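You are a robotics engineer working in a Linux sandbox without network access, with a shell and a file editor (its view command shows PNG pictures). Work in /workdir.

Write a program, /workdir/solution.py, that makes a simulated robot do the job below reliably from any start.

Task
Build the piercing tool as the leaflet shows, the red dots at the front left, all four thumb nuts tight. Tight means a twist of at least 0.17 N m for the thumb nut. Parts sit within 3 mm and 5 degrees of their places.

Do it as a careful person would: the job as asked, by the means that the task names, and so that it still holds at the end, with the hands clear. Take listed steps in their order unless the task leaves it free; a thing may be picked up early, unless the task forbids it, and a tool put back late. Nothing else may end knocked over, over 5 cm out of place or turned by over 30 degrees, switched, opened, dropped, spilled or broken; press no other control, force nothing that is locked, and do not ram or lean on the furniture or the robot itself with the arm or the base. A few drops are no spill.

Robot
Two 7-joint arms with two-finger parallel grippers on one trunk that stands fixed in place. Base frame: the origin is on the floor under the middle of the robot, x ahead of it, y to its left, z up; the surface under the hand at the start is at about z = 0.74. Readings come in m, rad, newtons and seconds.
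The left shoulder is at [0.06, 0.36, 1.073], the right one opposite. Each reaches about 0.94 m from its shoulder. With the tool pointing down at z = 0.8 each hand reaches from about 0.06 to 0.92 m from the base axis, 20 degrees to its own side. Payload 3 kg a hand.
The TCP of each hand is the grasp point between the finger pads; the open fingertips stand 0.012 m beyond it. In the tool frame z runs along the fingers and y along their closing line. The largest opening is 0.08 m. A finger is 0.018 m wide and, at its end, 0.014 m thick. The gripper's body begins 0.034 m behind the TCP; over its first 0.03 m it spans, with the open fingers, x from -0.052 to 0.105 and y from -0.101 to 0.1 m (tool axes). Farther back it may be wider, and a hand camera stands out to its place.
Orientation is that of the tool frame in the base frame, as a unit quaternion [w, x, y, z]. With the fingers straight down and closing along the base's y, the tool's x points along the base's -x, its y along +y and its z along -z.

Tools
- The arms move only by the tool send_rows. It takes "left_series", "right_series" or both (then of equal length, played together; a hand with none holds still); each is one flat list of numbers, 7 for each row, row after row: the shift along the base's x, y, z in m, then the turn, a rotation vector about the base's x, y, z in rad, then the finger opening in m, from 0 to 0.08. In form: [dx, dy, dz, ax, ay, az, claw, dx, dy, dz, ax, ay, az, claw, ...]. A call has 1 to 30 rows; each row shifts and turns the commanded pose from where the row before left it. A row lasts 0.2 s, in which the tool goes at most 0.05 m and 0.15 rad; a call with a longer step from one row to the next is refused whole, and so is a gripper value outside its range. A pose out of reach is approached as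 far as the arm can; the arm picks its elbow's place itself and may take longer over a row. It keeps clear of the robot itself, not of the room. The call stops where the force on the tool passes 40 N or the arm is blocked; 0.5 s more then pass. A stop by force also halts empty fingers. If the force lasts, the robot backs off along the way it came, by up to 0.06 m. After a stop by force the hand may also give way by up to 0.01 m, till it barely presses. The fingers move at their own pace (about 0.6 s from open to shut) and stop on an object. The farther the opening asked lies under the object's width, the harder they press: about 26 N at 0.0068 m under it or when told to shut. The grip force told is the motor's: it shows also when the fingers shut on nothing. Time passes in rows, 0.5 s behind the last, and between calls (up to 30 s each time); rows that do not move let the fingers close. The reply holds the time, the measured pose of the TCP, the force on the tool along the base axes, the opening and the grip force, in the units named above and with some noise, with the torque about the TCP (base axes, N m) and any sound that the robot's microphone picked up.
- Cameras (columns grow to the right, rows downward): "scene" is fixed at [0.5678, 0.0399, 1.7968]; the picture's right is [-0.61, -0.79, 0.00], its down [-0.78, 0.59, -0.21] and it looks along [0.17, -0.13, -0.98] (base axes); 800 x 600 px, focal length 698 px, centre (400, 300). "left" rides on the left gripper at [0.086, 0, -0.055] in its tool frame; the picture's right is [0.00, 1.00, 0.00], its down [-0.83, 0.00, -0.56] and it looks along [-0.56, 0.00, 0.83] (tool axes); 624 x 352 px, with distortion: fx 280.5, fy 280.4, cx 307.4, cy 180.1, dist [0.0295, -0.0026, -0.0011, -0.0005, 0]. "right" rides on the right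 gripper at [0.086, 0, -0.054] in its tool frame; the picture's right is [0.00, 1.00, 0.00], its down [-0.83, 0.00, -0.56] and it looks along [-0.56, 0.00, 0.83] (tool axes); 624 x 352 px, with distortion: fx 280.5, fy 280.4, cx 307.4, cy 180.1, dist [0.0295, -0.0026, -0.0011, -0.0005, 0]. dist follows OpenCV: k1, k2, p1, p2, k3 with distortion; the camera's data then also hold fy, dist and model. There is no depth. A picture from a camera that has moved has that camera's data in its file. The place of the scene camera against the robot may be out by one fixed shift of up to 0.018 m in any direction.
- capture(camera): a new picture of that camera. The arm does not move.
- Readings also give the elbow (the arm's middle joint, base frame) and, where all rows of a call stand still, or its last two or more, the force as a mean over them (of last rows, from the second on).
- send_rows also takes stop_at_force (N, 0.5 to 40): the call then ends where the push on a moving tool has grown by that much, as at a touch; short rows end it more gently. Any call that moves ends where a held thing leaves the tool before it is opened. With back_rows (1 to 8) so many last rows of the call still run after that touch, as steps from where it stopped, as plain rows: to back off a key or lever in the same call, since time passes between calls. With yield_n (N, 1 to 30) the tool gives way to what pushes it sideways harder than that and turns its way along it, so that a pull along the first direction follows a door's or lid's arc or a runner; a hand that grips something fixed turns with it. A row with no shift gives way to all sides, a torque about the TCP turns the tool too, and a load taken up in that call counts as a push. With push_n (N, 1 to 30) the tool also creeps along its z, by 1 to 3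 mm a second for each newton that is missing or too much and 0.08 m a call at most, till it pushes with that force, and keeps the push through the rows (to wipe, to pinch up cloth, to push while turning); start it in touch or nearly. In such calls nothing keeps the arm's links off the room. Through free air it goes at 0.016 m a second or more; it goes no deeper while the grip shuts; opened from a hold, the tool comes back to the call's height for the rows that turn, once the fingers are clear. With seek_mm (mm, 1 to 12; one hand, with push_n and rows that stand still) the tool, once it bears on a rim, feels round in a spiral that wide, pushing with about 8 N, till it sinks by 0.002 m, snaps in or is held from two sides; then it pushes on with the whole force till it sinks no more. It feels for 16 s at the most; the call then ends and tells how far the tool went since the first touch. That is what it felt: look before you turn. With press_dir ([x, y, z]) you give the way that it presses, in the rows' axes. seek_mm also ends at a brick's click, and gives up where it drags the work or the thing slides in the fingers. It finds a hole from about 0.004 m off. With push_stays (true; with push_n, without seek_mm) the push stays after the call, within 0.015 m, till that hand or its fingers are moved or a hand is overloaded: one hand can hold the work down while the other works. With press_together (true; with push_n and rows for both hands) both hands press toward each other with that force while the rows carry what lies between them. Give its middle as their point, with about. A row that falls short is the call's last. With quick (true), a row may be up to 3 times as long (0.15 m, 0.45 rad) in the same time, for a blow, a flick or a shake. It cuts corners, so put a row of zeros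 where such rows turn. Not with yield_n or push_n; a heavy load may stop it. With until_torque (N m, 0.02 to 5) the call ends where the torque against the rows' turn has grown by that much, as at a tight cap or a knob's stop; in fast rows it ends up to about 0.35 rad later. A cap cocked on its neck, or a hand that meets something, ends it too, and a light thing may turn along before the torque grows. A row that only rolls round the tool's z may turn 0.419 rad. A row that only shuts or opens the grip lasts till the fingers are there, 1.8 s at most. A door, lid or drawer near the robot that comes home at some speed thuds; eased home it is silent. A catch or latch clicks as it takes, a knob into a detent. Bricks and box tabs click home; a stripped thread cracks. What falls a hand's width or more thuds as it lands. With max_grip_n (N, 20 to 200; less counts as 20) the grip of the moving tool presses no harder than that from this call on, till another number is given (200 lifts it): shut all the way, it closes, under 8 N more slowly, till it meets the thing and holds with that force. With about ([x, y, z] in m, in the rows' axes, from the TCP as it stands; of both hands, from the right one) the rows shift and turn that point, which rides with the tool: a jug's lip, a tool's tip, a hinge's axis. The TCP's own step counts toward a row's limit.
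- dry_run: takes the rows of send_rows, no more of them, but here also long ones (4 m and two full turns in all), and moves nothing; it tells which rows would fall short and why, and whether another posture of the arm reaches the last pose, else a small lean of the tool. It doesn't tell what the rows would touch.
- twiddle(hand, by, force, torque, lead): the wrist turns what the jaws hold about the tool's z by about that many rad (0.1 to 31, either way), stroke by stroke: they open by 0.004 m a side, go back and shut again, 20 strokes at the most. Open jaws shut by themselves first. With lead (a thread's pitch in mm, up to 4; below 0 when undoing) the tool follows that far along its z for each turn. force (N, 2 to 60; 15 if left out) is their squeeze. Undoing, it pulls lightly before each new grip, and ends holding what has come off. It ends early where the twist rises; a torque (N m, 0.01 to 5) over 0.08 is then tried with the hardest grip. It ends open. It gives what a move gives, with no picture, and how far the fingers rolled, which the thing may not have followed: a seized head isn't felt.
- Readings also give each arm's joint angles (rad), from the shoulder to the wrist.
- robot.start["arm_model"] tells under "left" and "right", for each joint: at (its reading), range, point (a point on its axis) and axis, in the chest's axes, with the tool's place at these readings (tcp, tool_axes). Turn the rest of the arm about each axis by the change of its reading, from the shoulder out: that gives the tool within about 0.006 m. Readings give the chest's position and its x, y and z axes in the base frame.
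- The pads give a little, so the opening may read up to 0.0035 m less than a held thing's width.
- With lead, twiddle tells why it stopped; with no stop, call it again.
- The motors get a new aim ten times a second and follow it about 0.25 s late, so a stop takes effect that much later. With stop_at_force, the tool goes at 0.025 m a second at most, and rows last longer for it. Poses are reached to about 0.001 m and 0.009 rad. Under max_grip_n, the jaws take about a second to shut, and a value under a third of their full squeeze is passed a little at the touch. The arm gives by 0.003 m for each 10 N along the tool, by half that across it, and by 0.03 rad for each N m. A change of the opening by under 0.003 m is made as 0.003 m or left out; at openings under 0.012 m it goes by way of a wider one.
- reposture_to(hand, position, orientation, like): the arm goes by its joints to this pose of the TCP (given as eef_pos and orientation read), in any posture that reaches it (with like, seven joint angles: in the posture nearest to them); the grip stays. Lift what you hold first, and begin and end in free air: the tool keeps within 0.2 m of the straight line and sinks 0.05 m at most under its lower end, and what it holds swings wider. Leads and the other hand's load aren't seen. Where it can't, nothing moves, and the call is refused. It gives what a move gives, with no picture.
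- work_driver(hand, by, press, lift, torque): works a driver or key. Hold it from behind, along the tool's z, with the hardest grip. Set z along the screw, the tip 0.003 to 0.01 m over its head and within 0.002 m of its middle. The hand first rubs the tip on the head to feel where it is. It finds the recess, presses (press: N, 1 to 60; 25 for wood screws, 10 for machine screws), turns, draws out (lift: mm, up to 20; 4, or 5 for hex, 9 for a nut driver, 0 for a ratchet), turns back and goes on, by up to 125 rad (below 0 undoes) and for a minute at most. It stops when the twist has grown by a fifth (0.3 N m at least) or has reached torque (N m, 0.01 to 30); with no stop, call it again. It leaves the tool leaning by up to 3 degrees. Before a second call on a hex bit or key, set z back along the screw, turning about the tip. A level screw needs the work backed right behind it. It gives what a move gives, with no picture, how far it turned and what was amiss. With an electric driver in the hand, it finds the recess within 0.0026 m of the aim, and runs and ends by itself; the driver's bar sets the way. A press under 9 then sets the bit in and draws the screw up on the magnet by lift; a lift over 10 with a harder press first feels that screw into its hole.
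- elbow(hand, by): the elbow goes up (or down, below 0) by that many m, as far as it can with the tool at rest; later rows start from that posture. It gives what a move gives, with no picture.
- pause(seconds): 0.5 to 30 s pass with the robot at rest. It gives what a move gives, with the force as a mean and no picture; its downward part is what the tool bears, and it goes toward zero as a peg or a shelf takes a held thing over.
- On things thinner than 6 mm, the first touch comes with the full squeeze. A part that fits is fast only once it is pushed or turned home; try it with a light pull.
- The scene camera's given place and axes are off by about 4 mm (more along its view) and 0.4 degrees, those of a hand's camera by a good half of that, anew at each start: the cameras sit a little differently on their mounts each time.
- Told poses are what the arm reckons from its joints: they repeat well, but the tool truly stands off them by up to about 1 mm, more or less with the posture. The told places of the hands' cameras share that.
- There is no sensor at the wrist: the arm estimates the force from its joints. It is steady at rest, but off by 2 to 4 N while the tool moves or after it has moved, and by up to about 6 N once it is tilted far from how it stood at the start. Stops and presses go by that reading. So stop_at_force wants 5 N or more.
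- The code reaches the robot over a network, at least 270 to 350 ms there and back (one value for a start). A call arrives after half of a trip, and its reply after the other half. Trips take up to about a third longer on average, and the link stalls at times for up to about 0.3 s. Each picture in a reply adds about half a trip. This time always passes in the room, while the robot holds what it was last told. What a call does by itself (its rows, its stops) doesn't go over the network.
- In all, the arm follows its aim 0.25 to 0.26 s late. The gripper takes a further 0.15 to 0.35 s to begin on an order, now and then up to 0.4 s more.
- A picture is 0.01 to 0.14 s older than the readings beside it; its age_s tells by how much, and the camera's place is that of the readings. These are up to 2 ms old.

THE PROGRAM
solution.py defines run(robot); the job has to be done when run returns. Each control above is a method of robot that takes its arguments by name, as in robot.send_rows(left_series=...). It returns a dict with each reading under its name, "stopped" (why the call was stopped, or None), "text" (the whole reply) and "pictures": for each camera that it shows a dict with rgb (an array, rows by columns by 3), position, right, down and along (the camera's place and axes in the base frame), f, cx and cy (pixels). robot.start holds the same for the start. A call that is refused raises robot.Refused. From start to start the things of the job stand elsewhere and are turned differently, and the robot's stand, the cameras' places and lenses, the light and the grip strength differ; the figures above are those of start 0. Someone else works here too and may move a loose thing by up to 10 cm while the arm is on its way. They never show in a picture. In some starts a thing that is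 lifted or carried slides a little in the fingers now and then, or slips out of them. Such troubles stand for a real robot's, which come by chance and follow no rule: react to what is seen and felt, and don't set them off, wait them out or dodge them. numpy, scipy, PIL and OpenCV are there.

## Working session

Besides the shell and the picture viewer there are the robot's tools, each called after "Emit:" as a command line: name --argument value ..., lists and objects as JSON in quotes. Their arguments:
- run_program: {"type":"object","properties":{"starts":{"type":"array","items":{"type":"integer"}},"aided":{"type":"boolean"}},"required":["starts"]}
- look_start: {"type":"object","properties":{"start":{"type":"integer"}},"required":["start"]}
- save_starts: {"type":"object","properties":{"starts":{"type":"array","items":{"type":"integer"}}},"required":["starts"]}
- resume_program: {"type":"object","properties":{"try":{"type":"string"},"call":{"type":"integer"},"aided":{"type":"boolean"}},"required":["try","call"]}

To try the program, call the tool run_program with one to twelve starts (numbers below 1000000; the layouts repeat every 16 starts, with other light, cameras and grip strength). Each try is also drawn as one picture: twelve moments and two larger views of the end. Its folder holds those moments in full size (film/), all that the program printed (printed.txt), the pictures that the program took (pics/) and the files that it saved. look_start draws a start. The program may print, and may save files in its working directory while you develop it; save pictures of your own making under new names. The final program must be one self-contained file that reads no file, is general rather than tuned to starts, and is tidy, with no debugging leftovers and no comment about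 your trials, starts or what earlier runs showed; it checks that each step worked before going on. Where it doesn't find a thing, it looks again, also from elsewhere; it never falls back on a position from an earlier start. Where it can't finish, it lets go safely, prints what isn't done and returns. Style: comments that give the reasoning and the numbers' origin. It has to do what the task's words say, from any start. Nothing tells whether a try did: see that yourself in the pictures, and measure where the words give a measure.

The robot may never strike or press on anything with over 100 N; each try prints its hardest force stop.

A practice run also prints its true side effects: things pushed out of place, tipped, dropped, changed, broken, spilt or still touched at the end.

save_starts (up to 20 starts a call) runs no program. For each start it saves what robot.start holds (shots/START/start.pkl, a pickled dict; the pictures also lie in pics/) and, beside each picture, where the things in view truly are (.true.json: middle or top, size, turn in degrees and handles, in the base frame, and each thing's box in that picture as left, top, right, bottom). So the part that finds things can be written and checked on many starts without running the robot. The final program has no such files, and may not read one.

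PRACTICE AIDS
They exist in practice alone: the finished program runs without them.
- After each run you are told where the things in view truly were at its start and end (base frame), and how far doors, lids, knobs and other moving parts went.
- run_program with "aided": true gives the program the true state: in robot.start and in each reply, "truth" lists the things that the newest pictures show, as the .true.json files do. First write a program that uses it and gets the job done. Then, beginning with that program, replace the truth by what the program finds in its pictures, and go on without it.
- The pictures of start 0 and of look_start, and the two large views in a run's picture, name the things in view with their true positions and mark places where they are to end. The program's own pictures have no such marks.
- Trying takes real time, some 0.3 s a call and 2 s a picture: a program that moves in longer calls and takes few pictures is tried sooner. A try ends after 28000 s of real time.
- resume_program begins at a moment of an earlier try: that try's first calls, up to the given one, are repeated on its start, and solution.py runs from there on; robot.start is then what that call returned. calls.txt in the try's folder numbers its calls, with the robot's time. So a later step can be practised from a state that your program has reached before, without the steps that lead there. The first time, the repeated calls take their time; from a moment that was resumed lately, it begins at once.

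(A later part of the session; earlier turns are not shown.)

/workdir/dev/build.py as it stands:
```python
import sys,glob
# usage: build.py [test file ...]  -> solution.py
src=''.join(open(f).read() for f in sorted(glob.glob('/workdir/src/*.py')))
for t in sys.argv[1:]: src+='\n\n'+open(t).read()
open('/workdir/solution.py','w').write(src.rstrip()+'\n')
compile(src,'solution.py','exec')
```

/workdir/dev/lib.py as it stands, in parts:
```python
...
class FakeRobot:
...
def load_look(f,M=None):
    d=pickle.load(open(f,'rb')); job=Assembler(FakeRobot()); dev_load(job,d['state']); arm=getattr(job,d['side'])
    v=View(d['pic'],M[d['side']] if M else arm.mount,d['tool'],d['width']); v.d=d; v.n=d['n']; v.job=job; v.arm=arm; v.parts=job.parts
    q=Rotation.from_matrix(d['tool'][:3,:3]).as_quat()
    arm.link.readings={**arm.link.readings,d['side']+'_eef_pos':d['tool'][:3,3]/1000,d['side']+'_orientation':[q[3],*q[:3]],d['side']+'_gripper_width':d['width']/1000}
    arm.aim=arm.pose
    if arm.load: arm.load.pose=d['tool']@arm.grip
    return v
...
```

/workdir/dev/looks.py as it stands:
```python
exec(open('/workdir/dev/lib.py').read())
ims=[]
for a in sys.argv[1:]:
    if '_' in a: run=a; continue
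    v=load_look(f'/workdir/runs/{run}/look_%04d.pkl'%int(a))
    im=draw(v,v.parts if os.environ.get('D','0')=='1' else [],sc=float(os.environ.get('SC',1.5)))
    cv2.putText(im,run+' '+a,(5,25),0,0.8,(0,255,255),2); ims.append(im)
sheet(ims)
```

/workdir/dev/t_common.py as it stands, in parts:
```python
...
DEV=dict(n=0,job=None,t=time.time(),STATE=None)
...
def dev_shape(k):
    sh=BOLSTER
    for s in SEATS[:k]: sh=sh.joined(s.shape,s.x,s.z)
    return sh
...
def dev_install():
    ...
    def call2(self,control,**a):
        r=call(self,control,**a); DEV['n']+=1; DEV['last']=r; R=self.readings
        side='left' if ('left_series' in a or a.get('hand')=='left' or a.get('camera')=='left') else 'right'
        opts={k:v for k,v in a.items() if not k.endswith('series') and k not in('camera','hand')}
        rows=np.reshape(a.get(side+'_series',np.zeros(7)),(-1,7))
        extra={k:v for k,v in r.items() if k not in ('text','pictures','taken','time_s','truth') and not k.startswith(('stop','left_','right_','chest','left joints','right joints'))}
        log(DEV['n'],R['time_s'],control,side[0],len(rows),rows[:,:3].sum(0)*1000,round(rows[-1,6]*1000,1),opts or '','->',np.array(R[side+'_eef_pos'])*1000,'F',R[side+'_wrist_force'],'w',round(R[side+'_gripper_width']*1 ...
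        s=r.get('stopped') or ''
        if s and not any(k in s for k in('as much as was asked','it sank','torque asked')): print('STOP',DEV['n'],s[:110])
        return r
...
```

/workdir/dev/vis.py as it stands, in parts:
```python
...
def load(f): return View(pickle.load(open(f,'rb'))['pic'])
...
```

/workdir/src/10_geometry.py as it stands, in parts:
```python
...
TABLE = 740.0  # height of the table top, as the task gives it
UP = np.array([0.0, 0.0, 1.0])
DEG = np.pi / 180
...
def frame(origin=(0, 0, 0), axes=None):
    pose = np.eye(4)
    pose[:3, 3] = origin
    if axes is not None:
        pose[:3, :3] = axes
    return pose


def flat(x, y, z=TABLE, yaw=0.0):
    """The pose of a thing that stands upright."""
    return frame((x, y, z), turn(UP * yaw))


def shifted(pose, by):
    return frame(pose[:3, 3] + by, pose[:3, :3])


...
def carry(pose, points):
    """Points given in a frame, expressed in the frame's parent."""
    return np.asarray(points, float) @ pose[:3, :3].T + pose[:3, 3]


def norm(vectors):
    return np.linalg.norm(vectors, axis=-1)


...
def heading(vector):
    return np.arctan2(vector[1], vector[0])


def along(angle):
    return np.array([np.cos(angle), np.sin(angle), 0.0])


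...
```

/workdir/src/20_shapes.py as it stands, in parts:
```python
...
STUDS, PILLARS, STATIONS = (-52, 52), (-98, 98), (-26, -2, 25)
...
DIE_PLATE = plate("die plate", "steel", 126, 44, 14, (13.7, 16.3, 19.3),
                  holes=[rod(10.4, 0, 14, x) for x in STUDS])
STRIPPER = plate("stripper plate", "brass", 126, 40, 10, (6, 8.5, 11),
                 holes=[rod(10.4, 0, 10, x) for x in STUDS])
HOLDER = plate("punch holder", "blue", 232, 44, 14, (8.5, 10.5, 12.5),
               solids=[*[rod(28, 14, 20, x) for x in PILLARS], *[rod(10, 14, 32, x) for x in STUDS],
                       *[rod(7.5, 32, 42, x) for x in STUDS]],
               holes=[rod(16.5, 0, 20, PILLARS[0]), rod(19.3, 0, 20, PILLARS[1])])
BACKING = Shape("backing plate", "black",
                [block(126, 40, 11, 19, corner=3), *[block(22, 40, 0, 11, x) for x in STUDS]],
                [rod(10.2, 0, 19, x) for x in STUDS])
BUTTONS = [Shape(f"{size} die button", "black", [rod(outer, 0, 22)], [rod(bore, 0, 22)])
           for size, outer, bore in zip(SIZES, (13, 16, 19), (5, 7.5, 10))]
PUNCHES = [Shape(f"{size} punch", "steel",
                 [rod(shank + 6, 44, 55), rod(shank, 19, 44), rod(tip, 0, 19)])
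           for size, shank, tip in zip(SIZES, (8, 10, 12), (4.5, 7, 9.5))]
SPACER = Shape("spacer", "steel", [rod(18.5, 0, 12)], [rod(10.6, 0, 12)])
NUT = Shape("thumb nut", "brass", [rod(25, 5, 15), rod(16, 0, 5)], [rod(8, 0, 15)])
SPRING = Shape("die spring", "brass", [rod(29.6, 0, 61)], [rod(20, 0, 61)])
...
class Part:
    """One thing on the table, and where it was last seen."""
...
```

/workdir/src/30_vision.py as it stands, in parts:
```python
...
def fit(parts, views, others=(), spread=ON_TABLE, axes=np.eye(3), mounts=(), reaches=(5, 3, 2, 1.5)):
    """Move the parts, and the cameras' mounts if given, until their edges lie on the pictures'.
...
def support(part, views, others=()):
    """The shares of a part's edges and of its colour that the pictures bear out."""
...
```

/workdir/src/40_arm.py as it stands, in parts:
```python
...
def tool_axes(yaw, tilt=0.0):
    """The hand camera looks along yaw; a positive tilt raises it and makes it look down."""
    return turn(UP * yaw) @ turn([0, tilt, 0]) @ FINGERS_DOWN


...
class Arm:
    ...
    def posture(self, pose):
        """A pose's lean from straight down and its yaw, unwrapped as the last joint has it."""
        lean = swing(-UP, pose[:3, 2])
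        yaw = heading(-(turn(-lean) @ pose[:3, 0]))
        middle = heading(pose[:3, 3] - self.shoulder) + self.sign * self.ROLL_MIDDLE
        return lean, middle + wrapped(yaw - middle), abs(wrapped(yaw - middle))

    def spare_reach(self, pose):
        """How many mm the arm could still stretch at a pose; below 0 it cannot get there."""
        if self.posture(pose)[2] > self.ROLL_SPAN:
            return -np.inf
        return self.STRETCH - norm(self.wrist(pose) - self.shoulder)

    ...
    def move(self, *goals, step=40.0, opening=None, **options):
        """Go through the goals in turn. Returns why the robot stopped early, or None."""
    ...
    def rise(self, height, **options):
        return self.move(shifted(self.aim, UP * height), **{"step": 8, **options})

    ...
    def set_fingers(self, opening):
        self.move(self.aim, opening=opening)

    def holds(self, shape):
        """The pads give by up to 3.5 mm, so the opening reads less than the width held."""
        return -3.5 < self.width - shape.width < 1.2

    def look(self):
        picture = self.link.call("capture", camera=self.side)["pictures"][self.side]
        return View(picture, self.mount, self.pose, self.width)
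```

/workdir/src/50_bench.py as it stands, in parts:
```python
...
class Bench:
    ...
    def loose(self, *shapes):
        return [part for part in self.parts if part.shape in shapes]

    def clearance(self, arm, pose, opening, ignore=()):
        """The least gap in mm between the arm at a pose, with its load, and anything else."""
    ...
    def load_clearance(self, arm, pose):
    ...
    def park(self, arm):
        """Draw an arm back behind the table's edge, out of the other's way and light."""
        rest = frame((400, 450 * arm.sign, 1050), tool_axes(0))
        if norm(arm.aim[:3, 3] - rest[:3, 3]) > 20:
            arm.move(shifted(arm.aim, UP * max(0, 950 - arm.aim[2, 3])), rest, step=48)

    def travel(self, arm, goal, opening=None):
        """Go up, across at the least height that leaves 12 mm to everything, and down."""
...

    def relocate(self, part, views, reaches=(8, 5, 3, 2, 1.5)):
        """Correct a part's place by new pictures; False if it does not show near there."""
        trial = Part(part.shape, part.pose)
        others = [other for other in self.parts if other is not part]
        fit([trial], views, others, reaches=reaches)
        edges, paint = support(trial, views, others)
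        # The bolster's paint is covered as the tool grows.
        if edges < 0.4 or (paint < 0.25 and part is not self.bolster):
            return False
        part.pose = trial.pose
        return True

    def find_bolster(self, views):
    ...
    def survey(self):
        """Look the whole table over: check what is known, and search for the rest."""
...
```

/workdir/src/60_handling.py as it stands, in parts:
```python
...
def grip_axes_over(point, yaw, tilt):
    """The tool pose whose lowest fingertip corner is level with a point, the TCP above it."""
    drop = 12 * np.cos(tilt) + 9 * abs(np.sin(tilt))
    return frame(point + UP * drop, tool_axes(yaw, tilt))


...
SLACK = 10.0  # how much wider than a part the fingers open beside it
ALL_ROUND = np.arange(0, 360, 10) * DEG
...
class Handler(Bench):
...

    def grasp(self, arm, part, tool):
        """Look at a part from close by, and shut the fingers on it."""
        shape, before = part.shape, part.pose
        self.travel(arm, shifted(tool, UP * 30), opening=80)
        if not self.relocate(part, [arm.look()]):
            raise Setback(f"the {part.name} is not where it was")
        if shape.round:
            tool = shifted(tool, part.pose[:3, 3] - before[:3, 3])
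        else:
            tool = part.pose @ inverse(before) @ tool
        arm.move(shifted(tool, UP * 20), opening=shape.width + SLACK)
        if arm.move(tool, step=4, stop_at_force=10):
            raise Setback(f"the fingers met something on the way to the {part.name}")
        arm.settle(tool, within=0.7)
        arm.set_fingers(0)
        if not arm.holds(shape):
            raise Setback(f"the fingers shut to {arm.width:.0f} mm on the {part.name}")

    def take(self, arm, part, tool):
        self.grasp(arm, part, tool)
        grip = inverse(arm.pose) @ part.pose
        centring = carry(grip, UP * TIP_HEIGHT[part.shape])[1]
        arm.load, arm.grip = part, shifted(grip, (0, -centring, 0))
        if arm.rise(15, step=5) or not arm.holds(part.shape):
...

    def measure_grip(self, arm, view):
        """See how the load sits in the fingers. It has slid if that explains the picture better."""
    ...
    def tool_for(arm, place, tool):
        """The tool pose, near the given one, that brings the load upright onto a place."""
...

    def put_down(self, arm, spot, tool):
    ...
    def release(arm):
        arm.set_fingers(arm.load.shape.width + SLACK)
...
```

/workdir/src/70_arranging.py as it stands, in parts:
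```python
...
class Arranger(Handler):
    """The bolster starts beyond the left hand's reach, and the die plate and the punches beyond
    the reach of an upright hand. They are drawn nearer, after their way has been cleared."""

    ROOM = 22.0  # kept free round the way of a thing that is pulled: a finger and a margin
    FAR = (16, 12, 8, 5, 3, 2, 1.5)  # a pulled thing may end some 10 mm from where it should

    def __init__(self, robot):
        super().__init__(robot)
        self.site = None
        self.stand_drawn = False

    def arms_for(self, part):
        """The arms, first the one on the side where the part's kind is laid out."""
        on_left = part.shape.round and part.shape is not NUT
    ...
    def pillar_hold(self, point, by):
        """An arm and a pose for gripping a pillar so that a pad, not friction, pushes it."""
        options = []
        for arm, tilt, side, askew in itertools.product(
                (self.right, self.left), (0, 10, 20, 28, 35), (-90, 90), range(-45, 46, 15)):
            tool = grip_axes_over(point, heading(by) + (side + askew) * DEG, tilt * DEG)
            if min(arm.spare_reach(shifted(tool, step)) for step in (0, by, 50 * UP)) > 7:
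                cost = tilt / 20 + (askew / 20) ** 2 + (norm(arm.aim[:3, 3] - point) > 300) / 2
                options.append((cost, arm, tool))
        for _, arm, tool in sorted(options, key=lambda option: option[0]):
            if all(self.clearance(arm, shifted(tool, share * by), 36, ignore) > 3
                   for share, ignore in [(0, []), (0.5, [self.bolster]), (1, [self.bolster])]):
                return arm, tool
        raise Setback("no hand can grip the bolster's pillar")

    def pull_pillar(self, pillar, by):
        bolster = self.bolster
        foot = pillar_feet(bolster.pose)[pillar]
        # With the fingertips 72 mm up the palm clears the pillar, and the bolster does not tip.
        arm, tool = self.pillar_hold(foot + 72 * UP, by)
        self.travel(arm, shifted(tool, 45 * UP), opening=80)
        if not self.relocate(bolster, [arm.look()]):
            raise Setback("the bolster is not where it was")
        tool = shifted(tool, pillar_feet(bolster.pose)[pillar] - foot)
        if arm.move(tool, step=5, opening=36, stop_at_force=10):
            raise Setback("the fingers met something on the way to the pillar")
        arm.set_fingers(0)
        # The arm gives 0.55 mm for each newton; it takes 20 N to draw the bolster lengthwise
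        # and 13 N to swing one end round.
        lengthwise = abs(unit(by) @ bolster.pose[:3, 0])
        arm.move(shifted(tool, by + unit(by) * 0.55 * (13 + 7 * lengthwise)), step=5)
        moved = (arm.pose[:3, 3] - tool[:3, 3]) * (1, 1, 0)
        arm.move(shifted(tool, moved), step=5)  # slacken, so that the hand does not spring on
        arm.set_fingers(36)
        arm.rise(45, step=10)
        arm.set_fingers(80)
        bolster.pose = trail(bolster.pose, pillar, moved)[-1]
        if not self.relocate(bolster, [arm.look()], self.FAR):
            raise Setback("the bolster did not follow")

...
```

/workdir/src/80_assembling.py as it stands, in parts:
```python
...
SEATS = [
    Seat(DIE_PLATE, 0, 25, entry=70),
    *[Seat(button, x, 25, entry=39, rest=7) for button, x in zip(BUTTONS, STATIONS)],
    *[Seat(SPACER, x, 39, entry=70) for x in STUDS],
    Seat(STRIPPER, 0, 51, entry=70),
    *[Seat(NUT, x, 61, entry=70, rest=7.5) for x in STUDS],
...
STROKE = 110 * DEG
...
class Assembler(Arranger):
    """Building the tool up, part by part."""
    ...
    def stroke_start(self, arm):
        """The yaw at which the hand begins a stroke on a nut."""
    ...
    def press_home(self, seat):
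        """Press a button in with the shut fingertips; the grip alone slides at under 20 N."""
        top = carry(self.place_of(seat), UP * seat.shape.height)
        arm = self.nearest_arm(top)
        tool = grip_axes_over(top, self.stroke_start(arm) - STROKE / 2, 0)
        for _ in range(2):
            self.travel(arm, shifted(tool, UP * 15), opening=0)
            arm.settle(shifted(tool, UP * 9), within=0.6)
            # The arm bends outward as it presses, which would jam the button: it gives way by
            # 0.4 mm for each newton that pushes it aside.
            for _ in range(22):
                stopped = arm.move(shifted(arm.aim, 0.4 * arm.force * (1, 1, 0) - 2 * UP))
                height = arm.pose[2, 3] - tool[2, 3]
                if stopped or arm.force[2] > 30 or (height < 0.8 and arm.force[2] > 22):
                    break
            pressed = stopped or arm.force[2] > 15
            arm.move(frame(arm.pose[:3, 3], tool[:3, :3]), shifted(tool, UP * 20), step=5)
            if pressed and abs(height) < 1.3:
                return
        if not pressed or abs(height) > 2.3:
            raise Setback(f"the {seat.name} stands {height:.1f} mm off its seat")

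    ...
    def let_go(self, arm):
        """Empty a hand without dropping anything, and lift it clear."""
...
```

```bash
cd /workdir && ls runs/032_start35/look_* | tr '\n' ' ' | sed 's/runs.032_start35.look_//g;s/.pkl//g'; D=1 python3 dev/looks.py 032_start34 210 217 032_start35 204 279
```

```text
0003 0005 0007 0010 0012 0014 0017 0021 0024 0026 0028 0031 0034 0043 0050 0061 0068 0082 0084 0086 0089 0091 0094 0097 0100 0103 0105 0108 0111 0119 0126 0134 0136 0144 0148 0156 0160 0168 0172 0180 0183 0194 0200 0204 0214 0216 0219 0221 0223 0226 0230 0233 0235 0238 0245 0247 0249 0252 0254 0256 0259 0263 0266 0268 0271 0274 0277 0284 0286 0288 0291 0293 0295 0298 0301 0303 0305 0309 0312 0324 0326 0329 0331 0333 0336 0340 0342 0345 0348 Traceback (most recent call last):
  File "/workdir/dev/looks.py", line 5, in <module>
    v=load_look(f'/workdir/runs/{run}/look_%04d.pkl'%int(a))
  File "<string>", line 32, in load_look
FileNotFoundError: [Errno 2] No such file or directory: '/workdir/runs/032_start35/look_0279.pkl'
```

```bash
cd /workdir && D=1 python3 dev/looks.py 032_start34 210 217 032_start35 204 277
```

```text
(no output)
```

View /workdir/v/a.png

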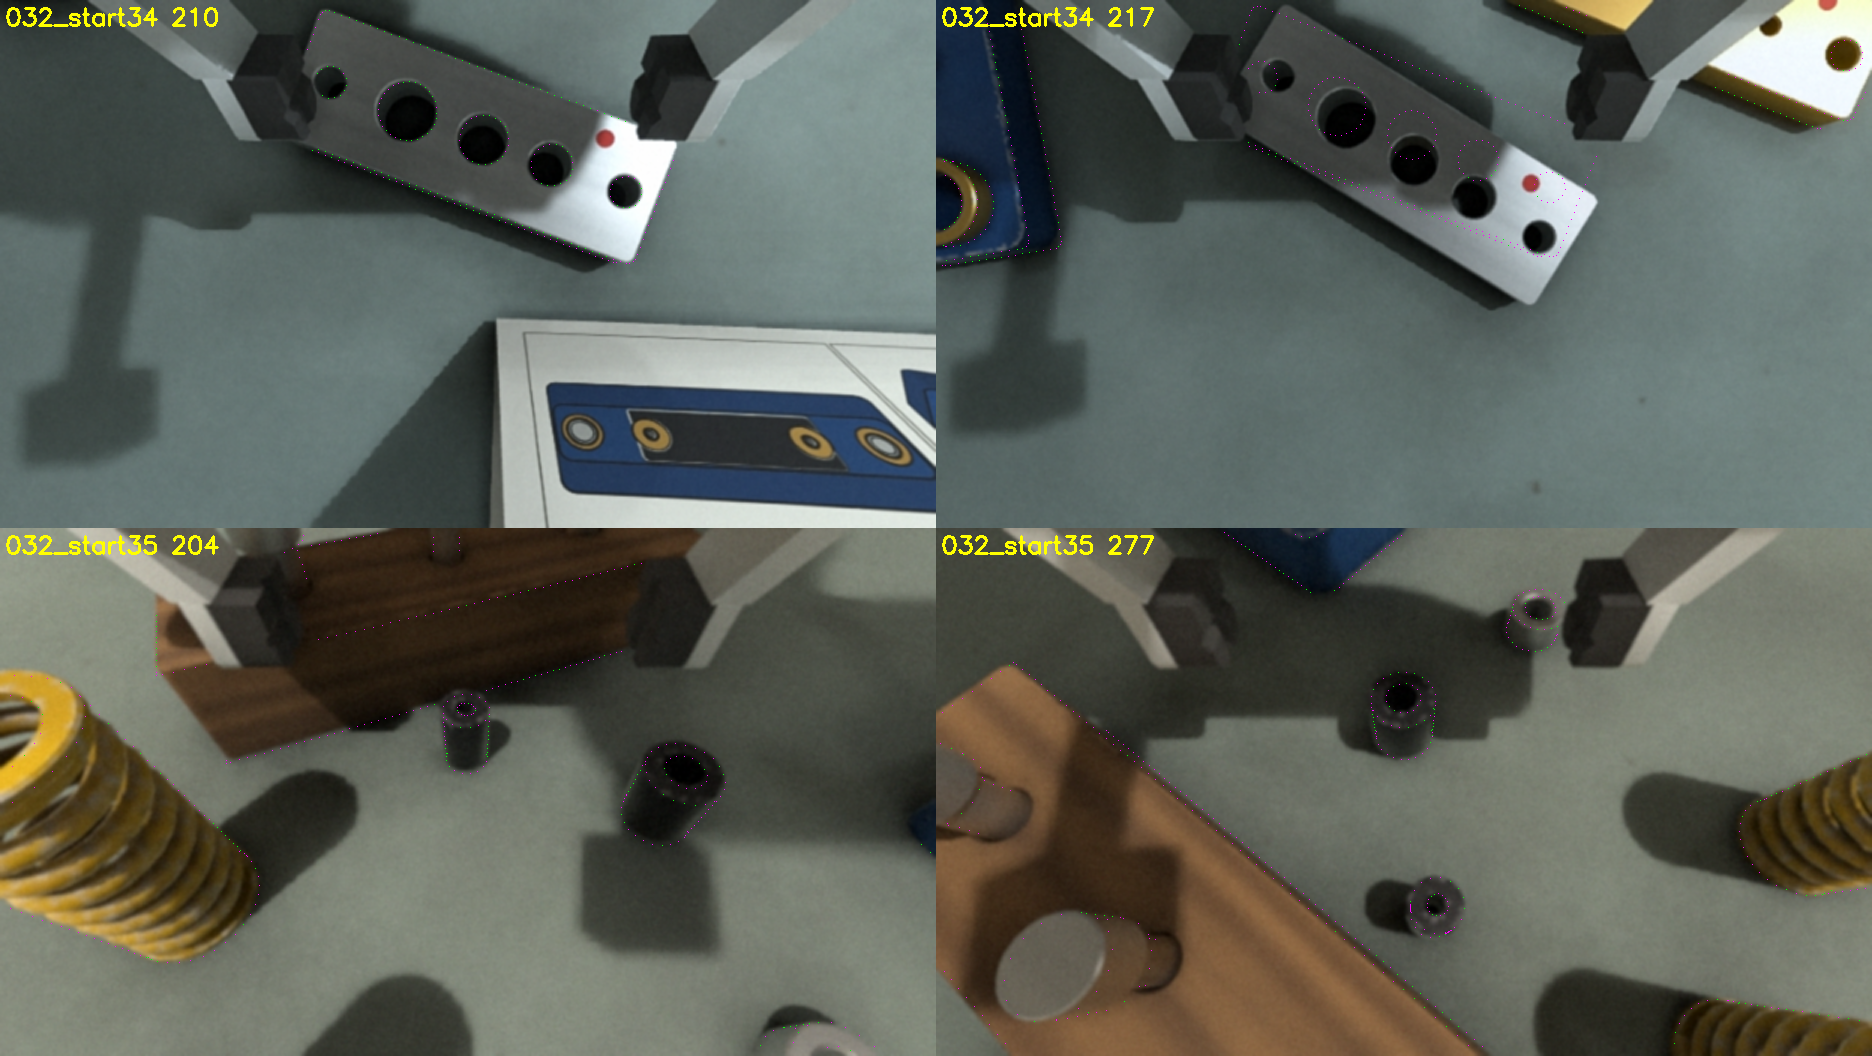

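```bash
cd /workdir && python3 - <<'EOF'
def sub(f,a,b):
    s=open('src/'+f).read(); assert s.count(a)==1,(f,a,s.count(a)); open('src/'+f,'w').write(s.replace(a,b))
sub('60_handling.py','''        self.travel(arm, shifted(tool, UP * 30), opening=80)
        if not self.relocate(part, [arm.look()]):''','''        self.travel(arm, self.over(arm, tool, 30), opening=80)
        if not self.relocate(part, [arm.look()]):''')
sub('60_handling.py','''        arm.move(shifted(tool, UP * 20), opening=shape.width + SLACK)
        if arm.move(tool, step=4, stop_at_force=10):''','''        arm.set_fingers(shape.width + SLACK)
        if arm.move(shifted(tool, UP * 25), tool, step=4, stop_at_force=10):''')
sub('60_handling.py','''    def grasp(self, arm, part, tool):''','''    def over(self, arm, tool, least):
        """The lowest pose over another at which the fingers are free to open and shut."""
        for height in range(least, 130, 5):
            pose = shifted(tool, UP * height)
            if all(self.clearance(arm, pose, opening) > 5 for opening in (80, 55, 30)):
                break
        return pose

    def grasp(self, arm, part, tool):''')
sub('80_assembling.py','''        tool = grip_axes_over(top, self.stroke_start(arm) - STROKE / 2, 0)
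''','''        tools = [grip_axes_over(top, yaw, 0) for yaw in ALL_ROUND]
        # Palm and camera come down below the pillars' tops, so both have to pass beside them.
        tool = max((tool for tool in tools if arm.spare_reach(tool) > 7),
                   key=lambda tool: min(self.clearance(arm, shifted(tool, UP * 20), 0, hand=False), 12)
                   - arm.posture(tool)[2])
''') if 0 else None
sub('80_assembling.py','''        tool = grip_axes_over(top, self.stroke_start(arm) - STROKE / 2, 0)
''','''        # Palm and camera come below the pillars' tops; at 35 degrees both pass beside them.
        tool = grip_axes_over(top, self.stroke_start(arm) - STROKE / 2 + 35 * DEG, 0)
''')
sub('70_arranging.py','''            if min(arm.spare_reach(shifted(tool, step)) for step in (0, by, 50 * UP)) > 7:
                cost = tilt / 20 + (askew / 20) ** 2 + (norm(arm.aim[:3, 3] - point) > 300) / 2
                options.append((cost, arm, tool))''','''            spare = min(arm.spare_reach(shifted(tool, step)) for step in (0, by, 50 * UP))
            if spare > 7:
                # A nearly stretched arm is stiff, so its force comes with a jolt.
                cost = tilt / 20 + (askew / 20) ** 2 + max(0, 50 - spare) / 20
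                options.append((cost + (norm(arm.aim[:3, 3] - point) > 300) / 2, arm, tool))''')
sub('70_arranging.py','(13 + 7 * lengthwise)), step=5)','(13 + 7 * lengthwise)), step=3)')
sub('50_bench.py','''    def relocate(self, part, views, reaches=(8, 5, 3, 2, 1.5)):
        """Correct a part's place by new pictures; False if it does not show near there."""
        trial = Part(part.shape, part.pose)
        others = [other for other in self.parts if other is not part]
        fit([trial], views, others, reaches=reaches)
        edges, paint = support(trial, views, others)
        # The bolster's paint is covered as the tool grows.
        if edges < 0.4 or (paint < 0.25 and part is not self.bolster):
            return False
        part.pose = trial.pose
        return True
''','''    def relocate(self, part, views, pulled=False):
        """Correct a part's place by new pictures; False if it does not show near there.

        A thing that was pulled may have ended some 10 mm and 15 degrees from where it should.
        """
        others = [other for other in self.parts if other is not part]
        trials = [Part(part.shape, part.pose @ flat(0, 0, 0, spin * DEG))
                  for spin in ((0, -6, 6, -12, 12, -18, 18) if pulled else (0,))]
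        for trial in trials:
            fit([trial], views, others, reaches=(16, 12) * pulled + (8, 5, 3, 2, 1.5))
        (edges, paint), trial = max(((support(trial, views, others), trial) for trial in trials),
                                    key=lambda entry: entry[0])
        # Dark parts in the hand's shadow have faint edges; the bolster's paint gets covered.
        if (edges > 0.25 and paint > 0.6) or (edges > 0.4 and (paint > 0.25 or part is self.bolster)):
            part.pose = trial.pose
            return True
        return False
''')
s=open('src/70_arranging.py').read()
s=s.replace('''    FAR = (16, 12, 8, 5, 3, 2, 1.5)  # a pulled thing may end some 10 mm from where it should
''','').replace('self.FAR','pulled=True')
open('src/70_arranging.py','w').write(s)
EOF
cat > dev/c1.py <<'EOF'
exec(open('/workdir/dev/lib.py').read())
# clearance of palm+camera for press yaws
job=Assembler(FakeRobot()); job.bolster.pose=flat(700,0,TABLE,-np.pi/2); job.bolster.shape=dev_shape(1); job.parts=[job.bolster]
for x in STATIONS:
    top=carry(job.bolster.pose,(x,0,47))
    print(x,[(d,round(job.clearance(job.left,grip_axes_over(top,-np.pi/2+d*DEG,0),0),1)) for d in (0,10,20,25,30,35,40,50,60,70,90)])
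v=load_look('/workdir/runs/032_start34/look_0217.pkl'); p=v.job.loose(DIE_PLATE)[0]
print(v.job.relocate(p,[v],True),p.pose[:3,3],support(p,[v]))
EOF
python3 dev/c1.py
```

```text
-26 [(0, np.float64(-3.0)), (10, np.float64(-2.2)), (20, np.float64(6.4)), (25, np.float64(8.0)), (30, np.float64(8.0)), (35, np.float64(7.3)), (40, np.float64(6.2)), (50, np.float64(3.1)), (60, np.float64(0.9)), (70, np.float64(-4.3)), (90, np.float64(-18.0))]
-2 [(0, np.float64(-3.0)), (10, np.float64(-3.0)), (20, np.float64(8.0)), (25, np.float64(8.0)), (30, np.float64(8.0)), (35, np.float64(8.0)), (40, np.float64(8.0)), (50, np.float64(8.0)), (60, np.float64(8.0)), (70, np.float64(3.8)), (90, np.float64(-16.0))]
25 [(0, np.float64(4.0)), (10, np.float64(5.2)), (20, np.float64(8.0)), (25, np.float64(8.0)), (30, np.float64(8.0)), (35, np.float64(8.0)), (40, np.float64(7.0)), (50, np.float64(3.8)), (60, np.float64(1.9)), (70, np.float64(-5.5)), (90, np.float64(-18.0))]
True [ 839.11 -326.79  740.  ] (np.float64(0.8393843725335437), np.float64(0.96875))
```

```bash
cd /workdir && sed -i 's/at 35 degrees both pass/at 30 degrees both pass/; s/STROKE \/ 2 + 35 \* DEG/STROKE \/ 2 + 30 * DEG/' src/80_assembling.py && cat > dev/t_slip.py <<'EOF'
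def run(robot):
    """Carry parts as the job does and note how those that slip out come to rest."""
    job=Assembler(robot); log=DEV['log']
    for _ in range(2):
        try: job.survey(); break
        except Setback as e: print(e)
    gone=[]
    def now(): return job.left.link.readings['time_s']
    def closeups(arm,at,name):
        best=None
        for yaw in (0,-100,100,180):
            axes=tool_axes(yaw*DEG,10*DEG); pose=frame(np.array([at[0],at[1],TABLE])-70*along(yaw*DEG)+230*UP-axes@job.CAMERA,axes)
            if arm.spare_reach(pose)>5:
                try: job.travel(arm,pose,opening=80)
                except Setback: continue
                arm.look()
                for t in DEV['last'].get('truth') or []:
                    if t.get('name')==name and 'middle' in t:
                        m=1000*np.array(t['middle'])
                        if all(norm(m-p.middle)>6 for p in job.parts) : best=m
        return best
    order=[NUT,STRIPPER,BUTTONS[1],SPRING,NUT,BACKING,SPACER,HOLDER,BUTTONS[0],PUNCHES[1],NUT,SPRING,BUTTONS[2],SPACER,NUT,STRIPPER,NUT,BACKING,BUTTONS[1],SPRING]
    n=0
    for shape in order:
        cands=[p for p in job.loose(shape) if p not in gone]
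        if not cands: continue
        part=cands[n%len(cands)]; arm=job.arms_for(part)[0]; home=part.pose
        plan=job.plan(arm,part,home)
        if not plan: continue
        seat=[s for s in SEATS if s.shape is shape][0 if arm is job.left else -1]
        t0=None
        try:
            job.take(arm,part,plan[1]); t0=now(); n+=1; home=part.pose
            hover=job.bolster.pose@flat(seat.x,0,max(seat.entry+7,80))
            tool=job.tool_for(arm,hover,arm.aim)
            if arm.spare_reach(shifted(tool,UP*50))<10 or job.clearance(arm,tool,shape.width)<4 or job.load_clearance(arm,tool)<3:
                tool=shifted(arm.aim,np.array([-60,-50*arm.sign,0])+UP*(max(seat.entry+7,80)-15))
            job.travel(arm,tool)
            job.measure_grip(arm,arm.look())
            arm.move(shifted(arm.aim,UP*4),shifted(arm.aim,UP*0),step=0.4)
            if shape in PUNCHES:
                job.travel(arm,shifted(plan[1],UP*40)); job.measure_grip(arm,arm.look()); tool=job.tool_for(arm,home,plan[1])
                arm.move(shifted(tool,UP*34)); arm.move(tool,step=2,stop_at_force=6); part.pose=home; job.release(arm)
            else: job.put_down(arm,home,plan[1])
        except Setback as e:
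            if arm.load and not arm.holds(shape):
                at=arm.pose[:3,3]; t=now(); arm.load=None; job.parts.remove(part); arm.aim=arm.pose
                arm.rise(max(0,900-at[2])); m=closeups(arm,at,shape.name)
                print('SLIP carry',n,shape.name,'t',round(t),'after',None if t0 is None else round(t-t0,1),'hand',at.round(),'rests',None if m is None else m.round(),'call',DEV['n'])
                if m is not None: part.pose=flat(m[0],m[1],TABLE,heading(part.pose[:3,0])); job.parts.append(part)
                gone.append(part)
            else:
                print('setback',n,e)
                try:
                    job.let_go(arm); job.survey()
                except Setback as e: print('  then',e)
                if arm.load: break
    print('carries',n)
    job.park(job.left); job.park(job.right)
EOF
sed -i "s/if s and not any(k in s for k in('as much as was asked','it sank','torque asked'))/if s and not any(k in s for k in('as much as was asked','it sank','torque asked','held thing left'))/" dev/t_common.py
python3 dev/build.py dev/t_common.py dev/t_slip.py; python3 -c "
import json,glob
print(json.load(open(glob.glob('shots/0/pics/*scene.true.json')[0]))if 0 else open(glob.glob('shots/0/pics/*scene*true.json')[0]).read()[:700])"
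```

```text
{"time_s": 0.0, "things": [{"name": "bolster", "centre": [0.793, -0.109, 0.796], "size": [0.236, 0.084, 0.112], "yaw": -82.0, "tilt": 0, "foot_top_z": [0.74, 0.852], "box": [314, 201, 457, 341]}, {"name": "die plate", "centre": [0.901, -0.27, 0.747], "size": [0.126, 0.044, 0.014], "yaw": -92.0, "tilt": 0, "foot_top_z": [0.74, 0.754], "box": [387, 130, 464, 195]}, {"name": "small die button", "centre": [0.678, 0.186, 0.751], "size": [0.014, 0.014, 0.022], "yaw": -86.0, "tilt": 0, "foot_top_z": [0.74, 0.762], "box": [268, 443, 280, 453]}, {"name": "small punch", "centre": [0.881, 0.172, 0.773], "size": [0.014, 0.014, 0.055], "yaw": -118.0, "tilt": 0, "foot_top_z": [0.746, 0.801], "box": [192, 
```

```bash
cd /workdir && sed -i "s/'middle' in t/'centre' in t/; s/m=1000\*np.array(t\['middle'\])/m=1000*np.array(t['centre'])/; s/if all(norm(m-p.middle)>6 for p in job.parts) : best=m/if all(norm(m-p.middle)>6 for p in job.parts) : best=np.append(m,t.get('tilt',-1))/" dev/t_slip.py && python3 dev/build.py dev/t_common.py dev/t_slip.py; python3 - <<'EOF'
import pickle,glob
for f in sorted(glob.glob('/workdir/runs/0[12]*/look_*.pkl'))[::40]:
    t=pickle.load(open(f,'rb')).get('truth')
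    if t: print(f,type(t),str(t)[:400]); break
EOF
```

```text
/workdir/runs/020_start0/look_0011.pkl <class 'list'> [{'name': 'bolster', 'centre': [0.698, -0.047, 0.796], 'size': [0.236, 0.084, 0.112], 'yaw': -91.0, 'tilt': 0, 'foot_top_z': [0.74, 0.852]}, {'name': 'die plate', 'centre': [0.699, -0.046, 0.823], 'size': [0.126, 0.044, 0.014], 'yaw': -91.0, 'tilt': 1, 'foot_top_z': [0.816, 0.83]}, {'name': 'small die button', 'centre': [0.678, 0.186, 0.751], 'size': [0.014, 0.014, 0.022], 'yaw': -86.0, 'tilt': 0,
```

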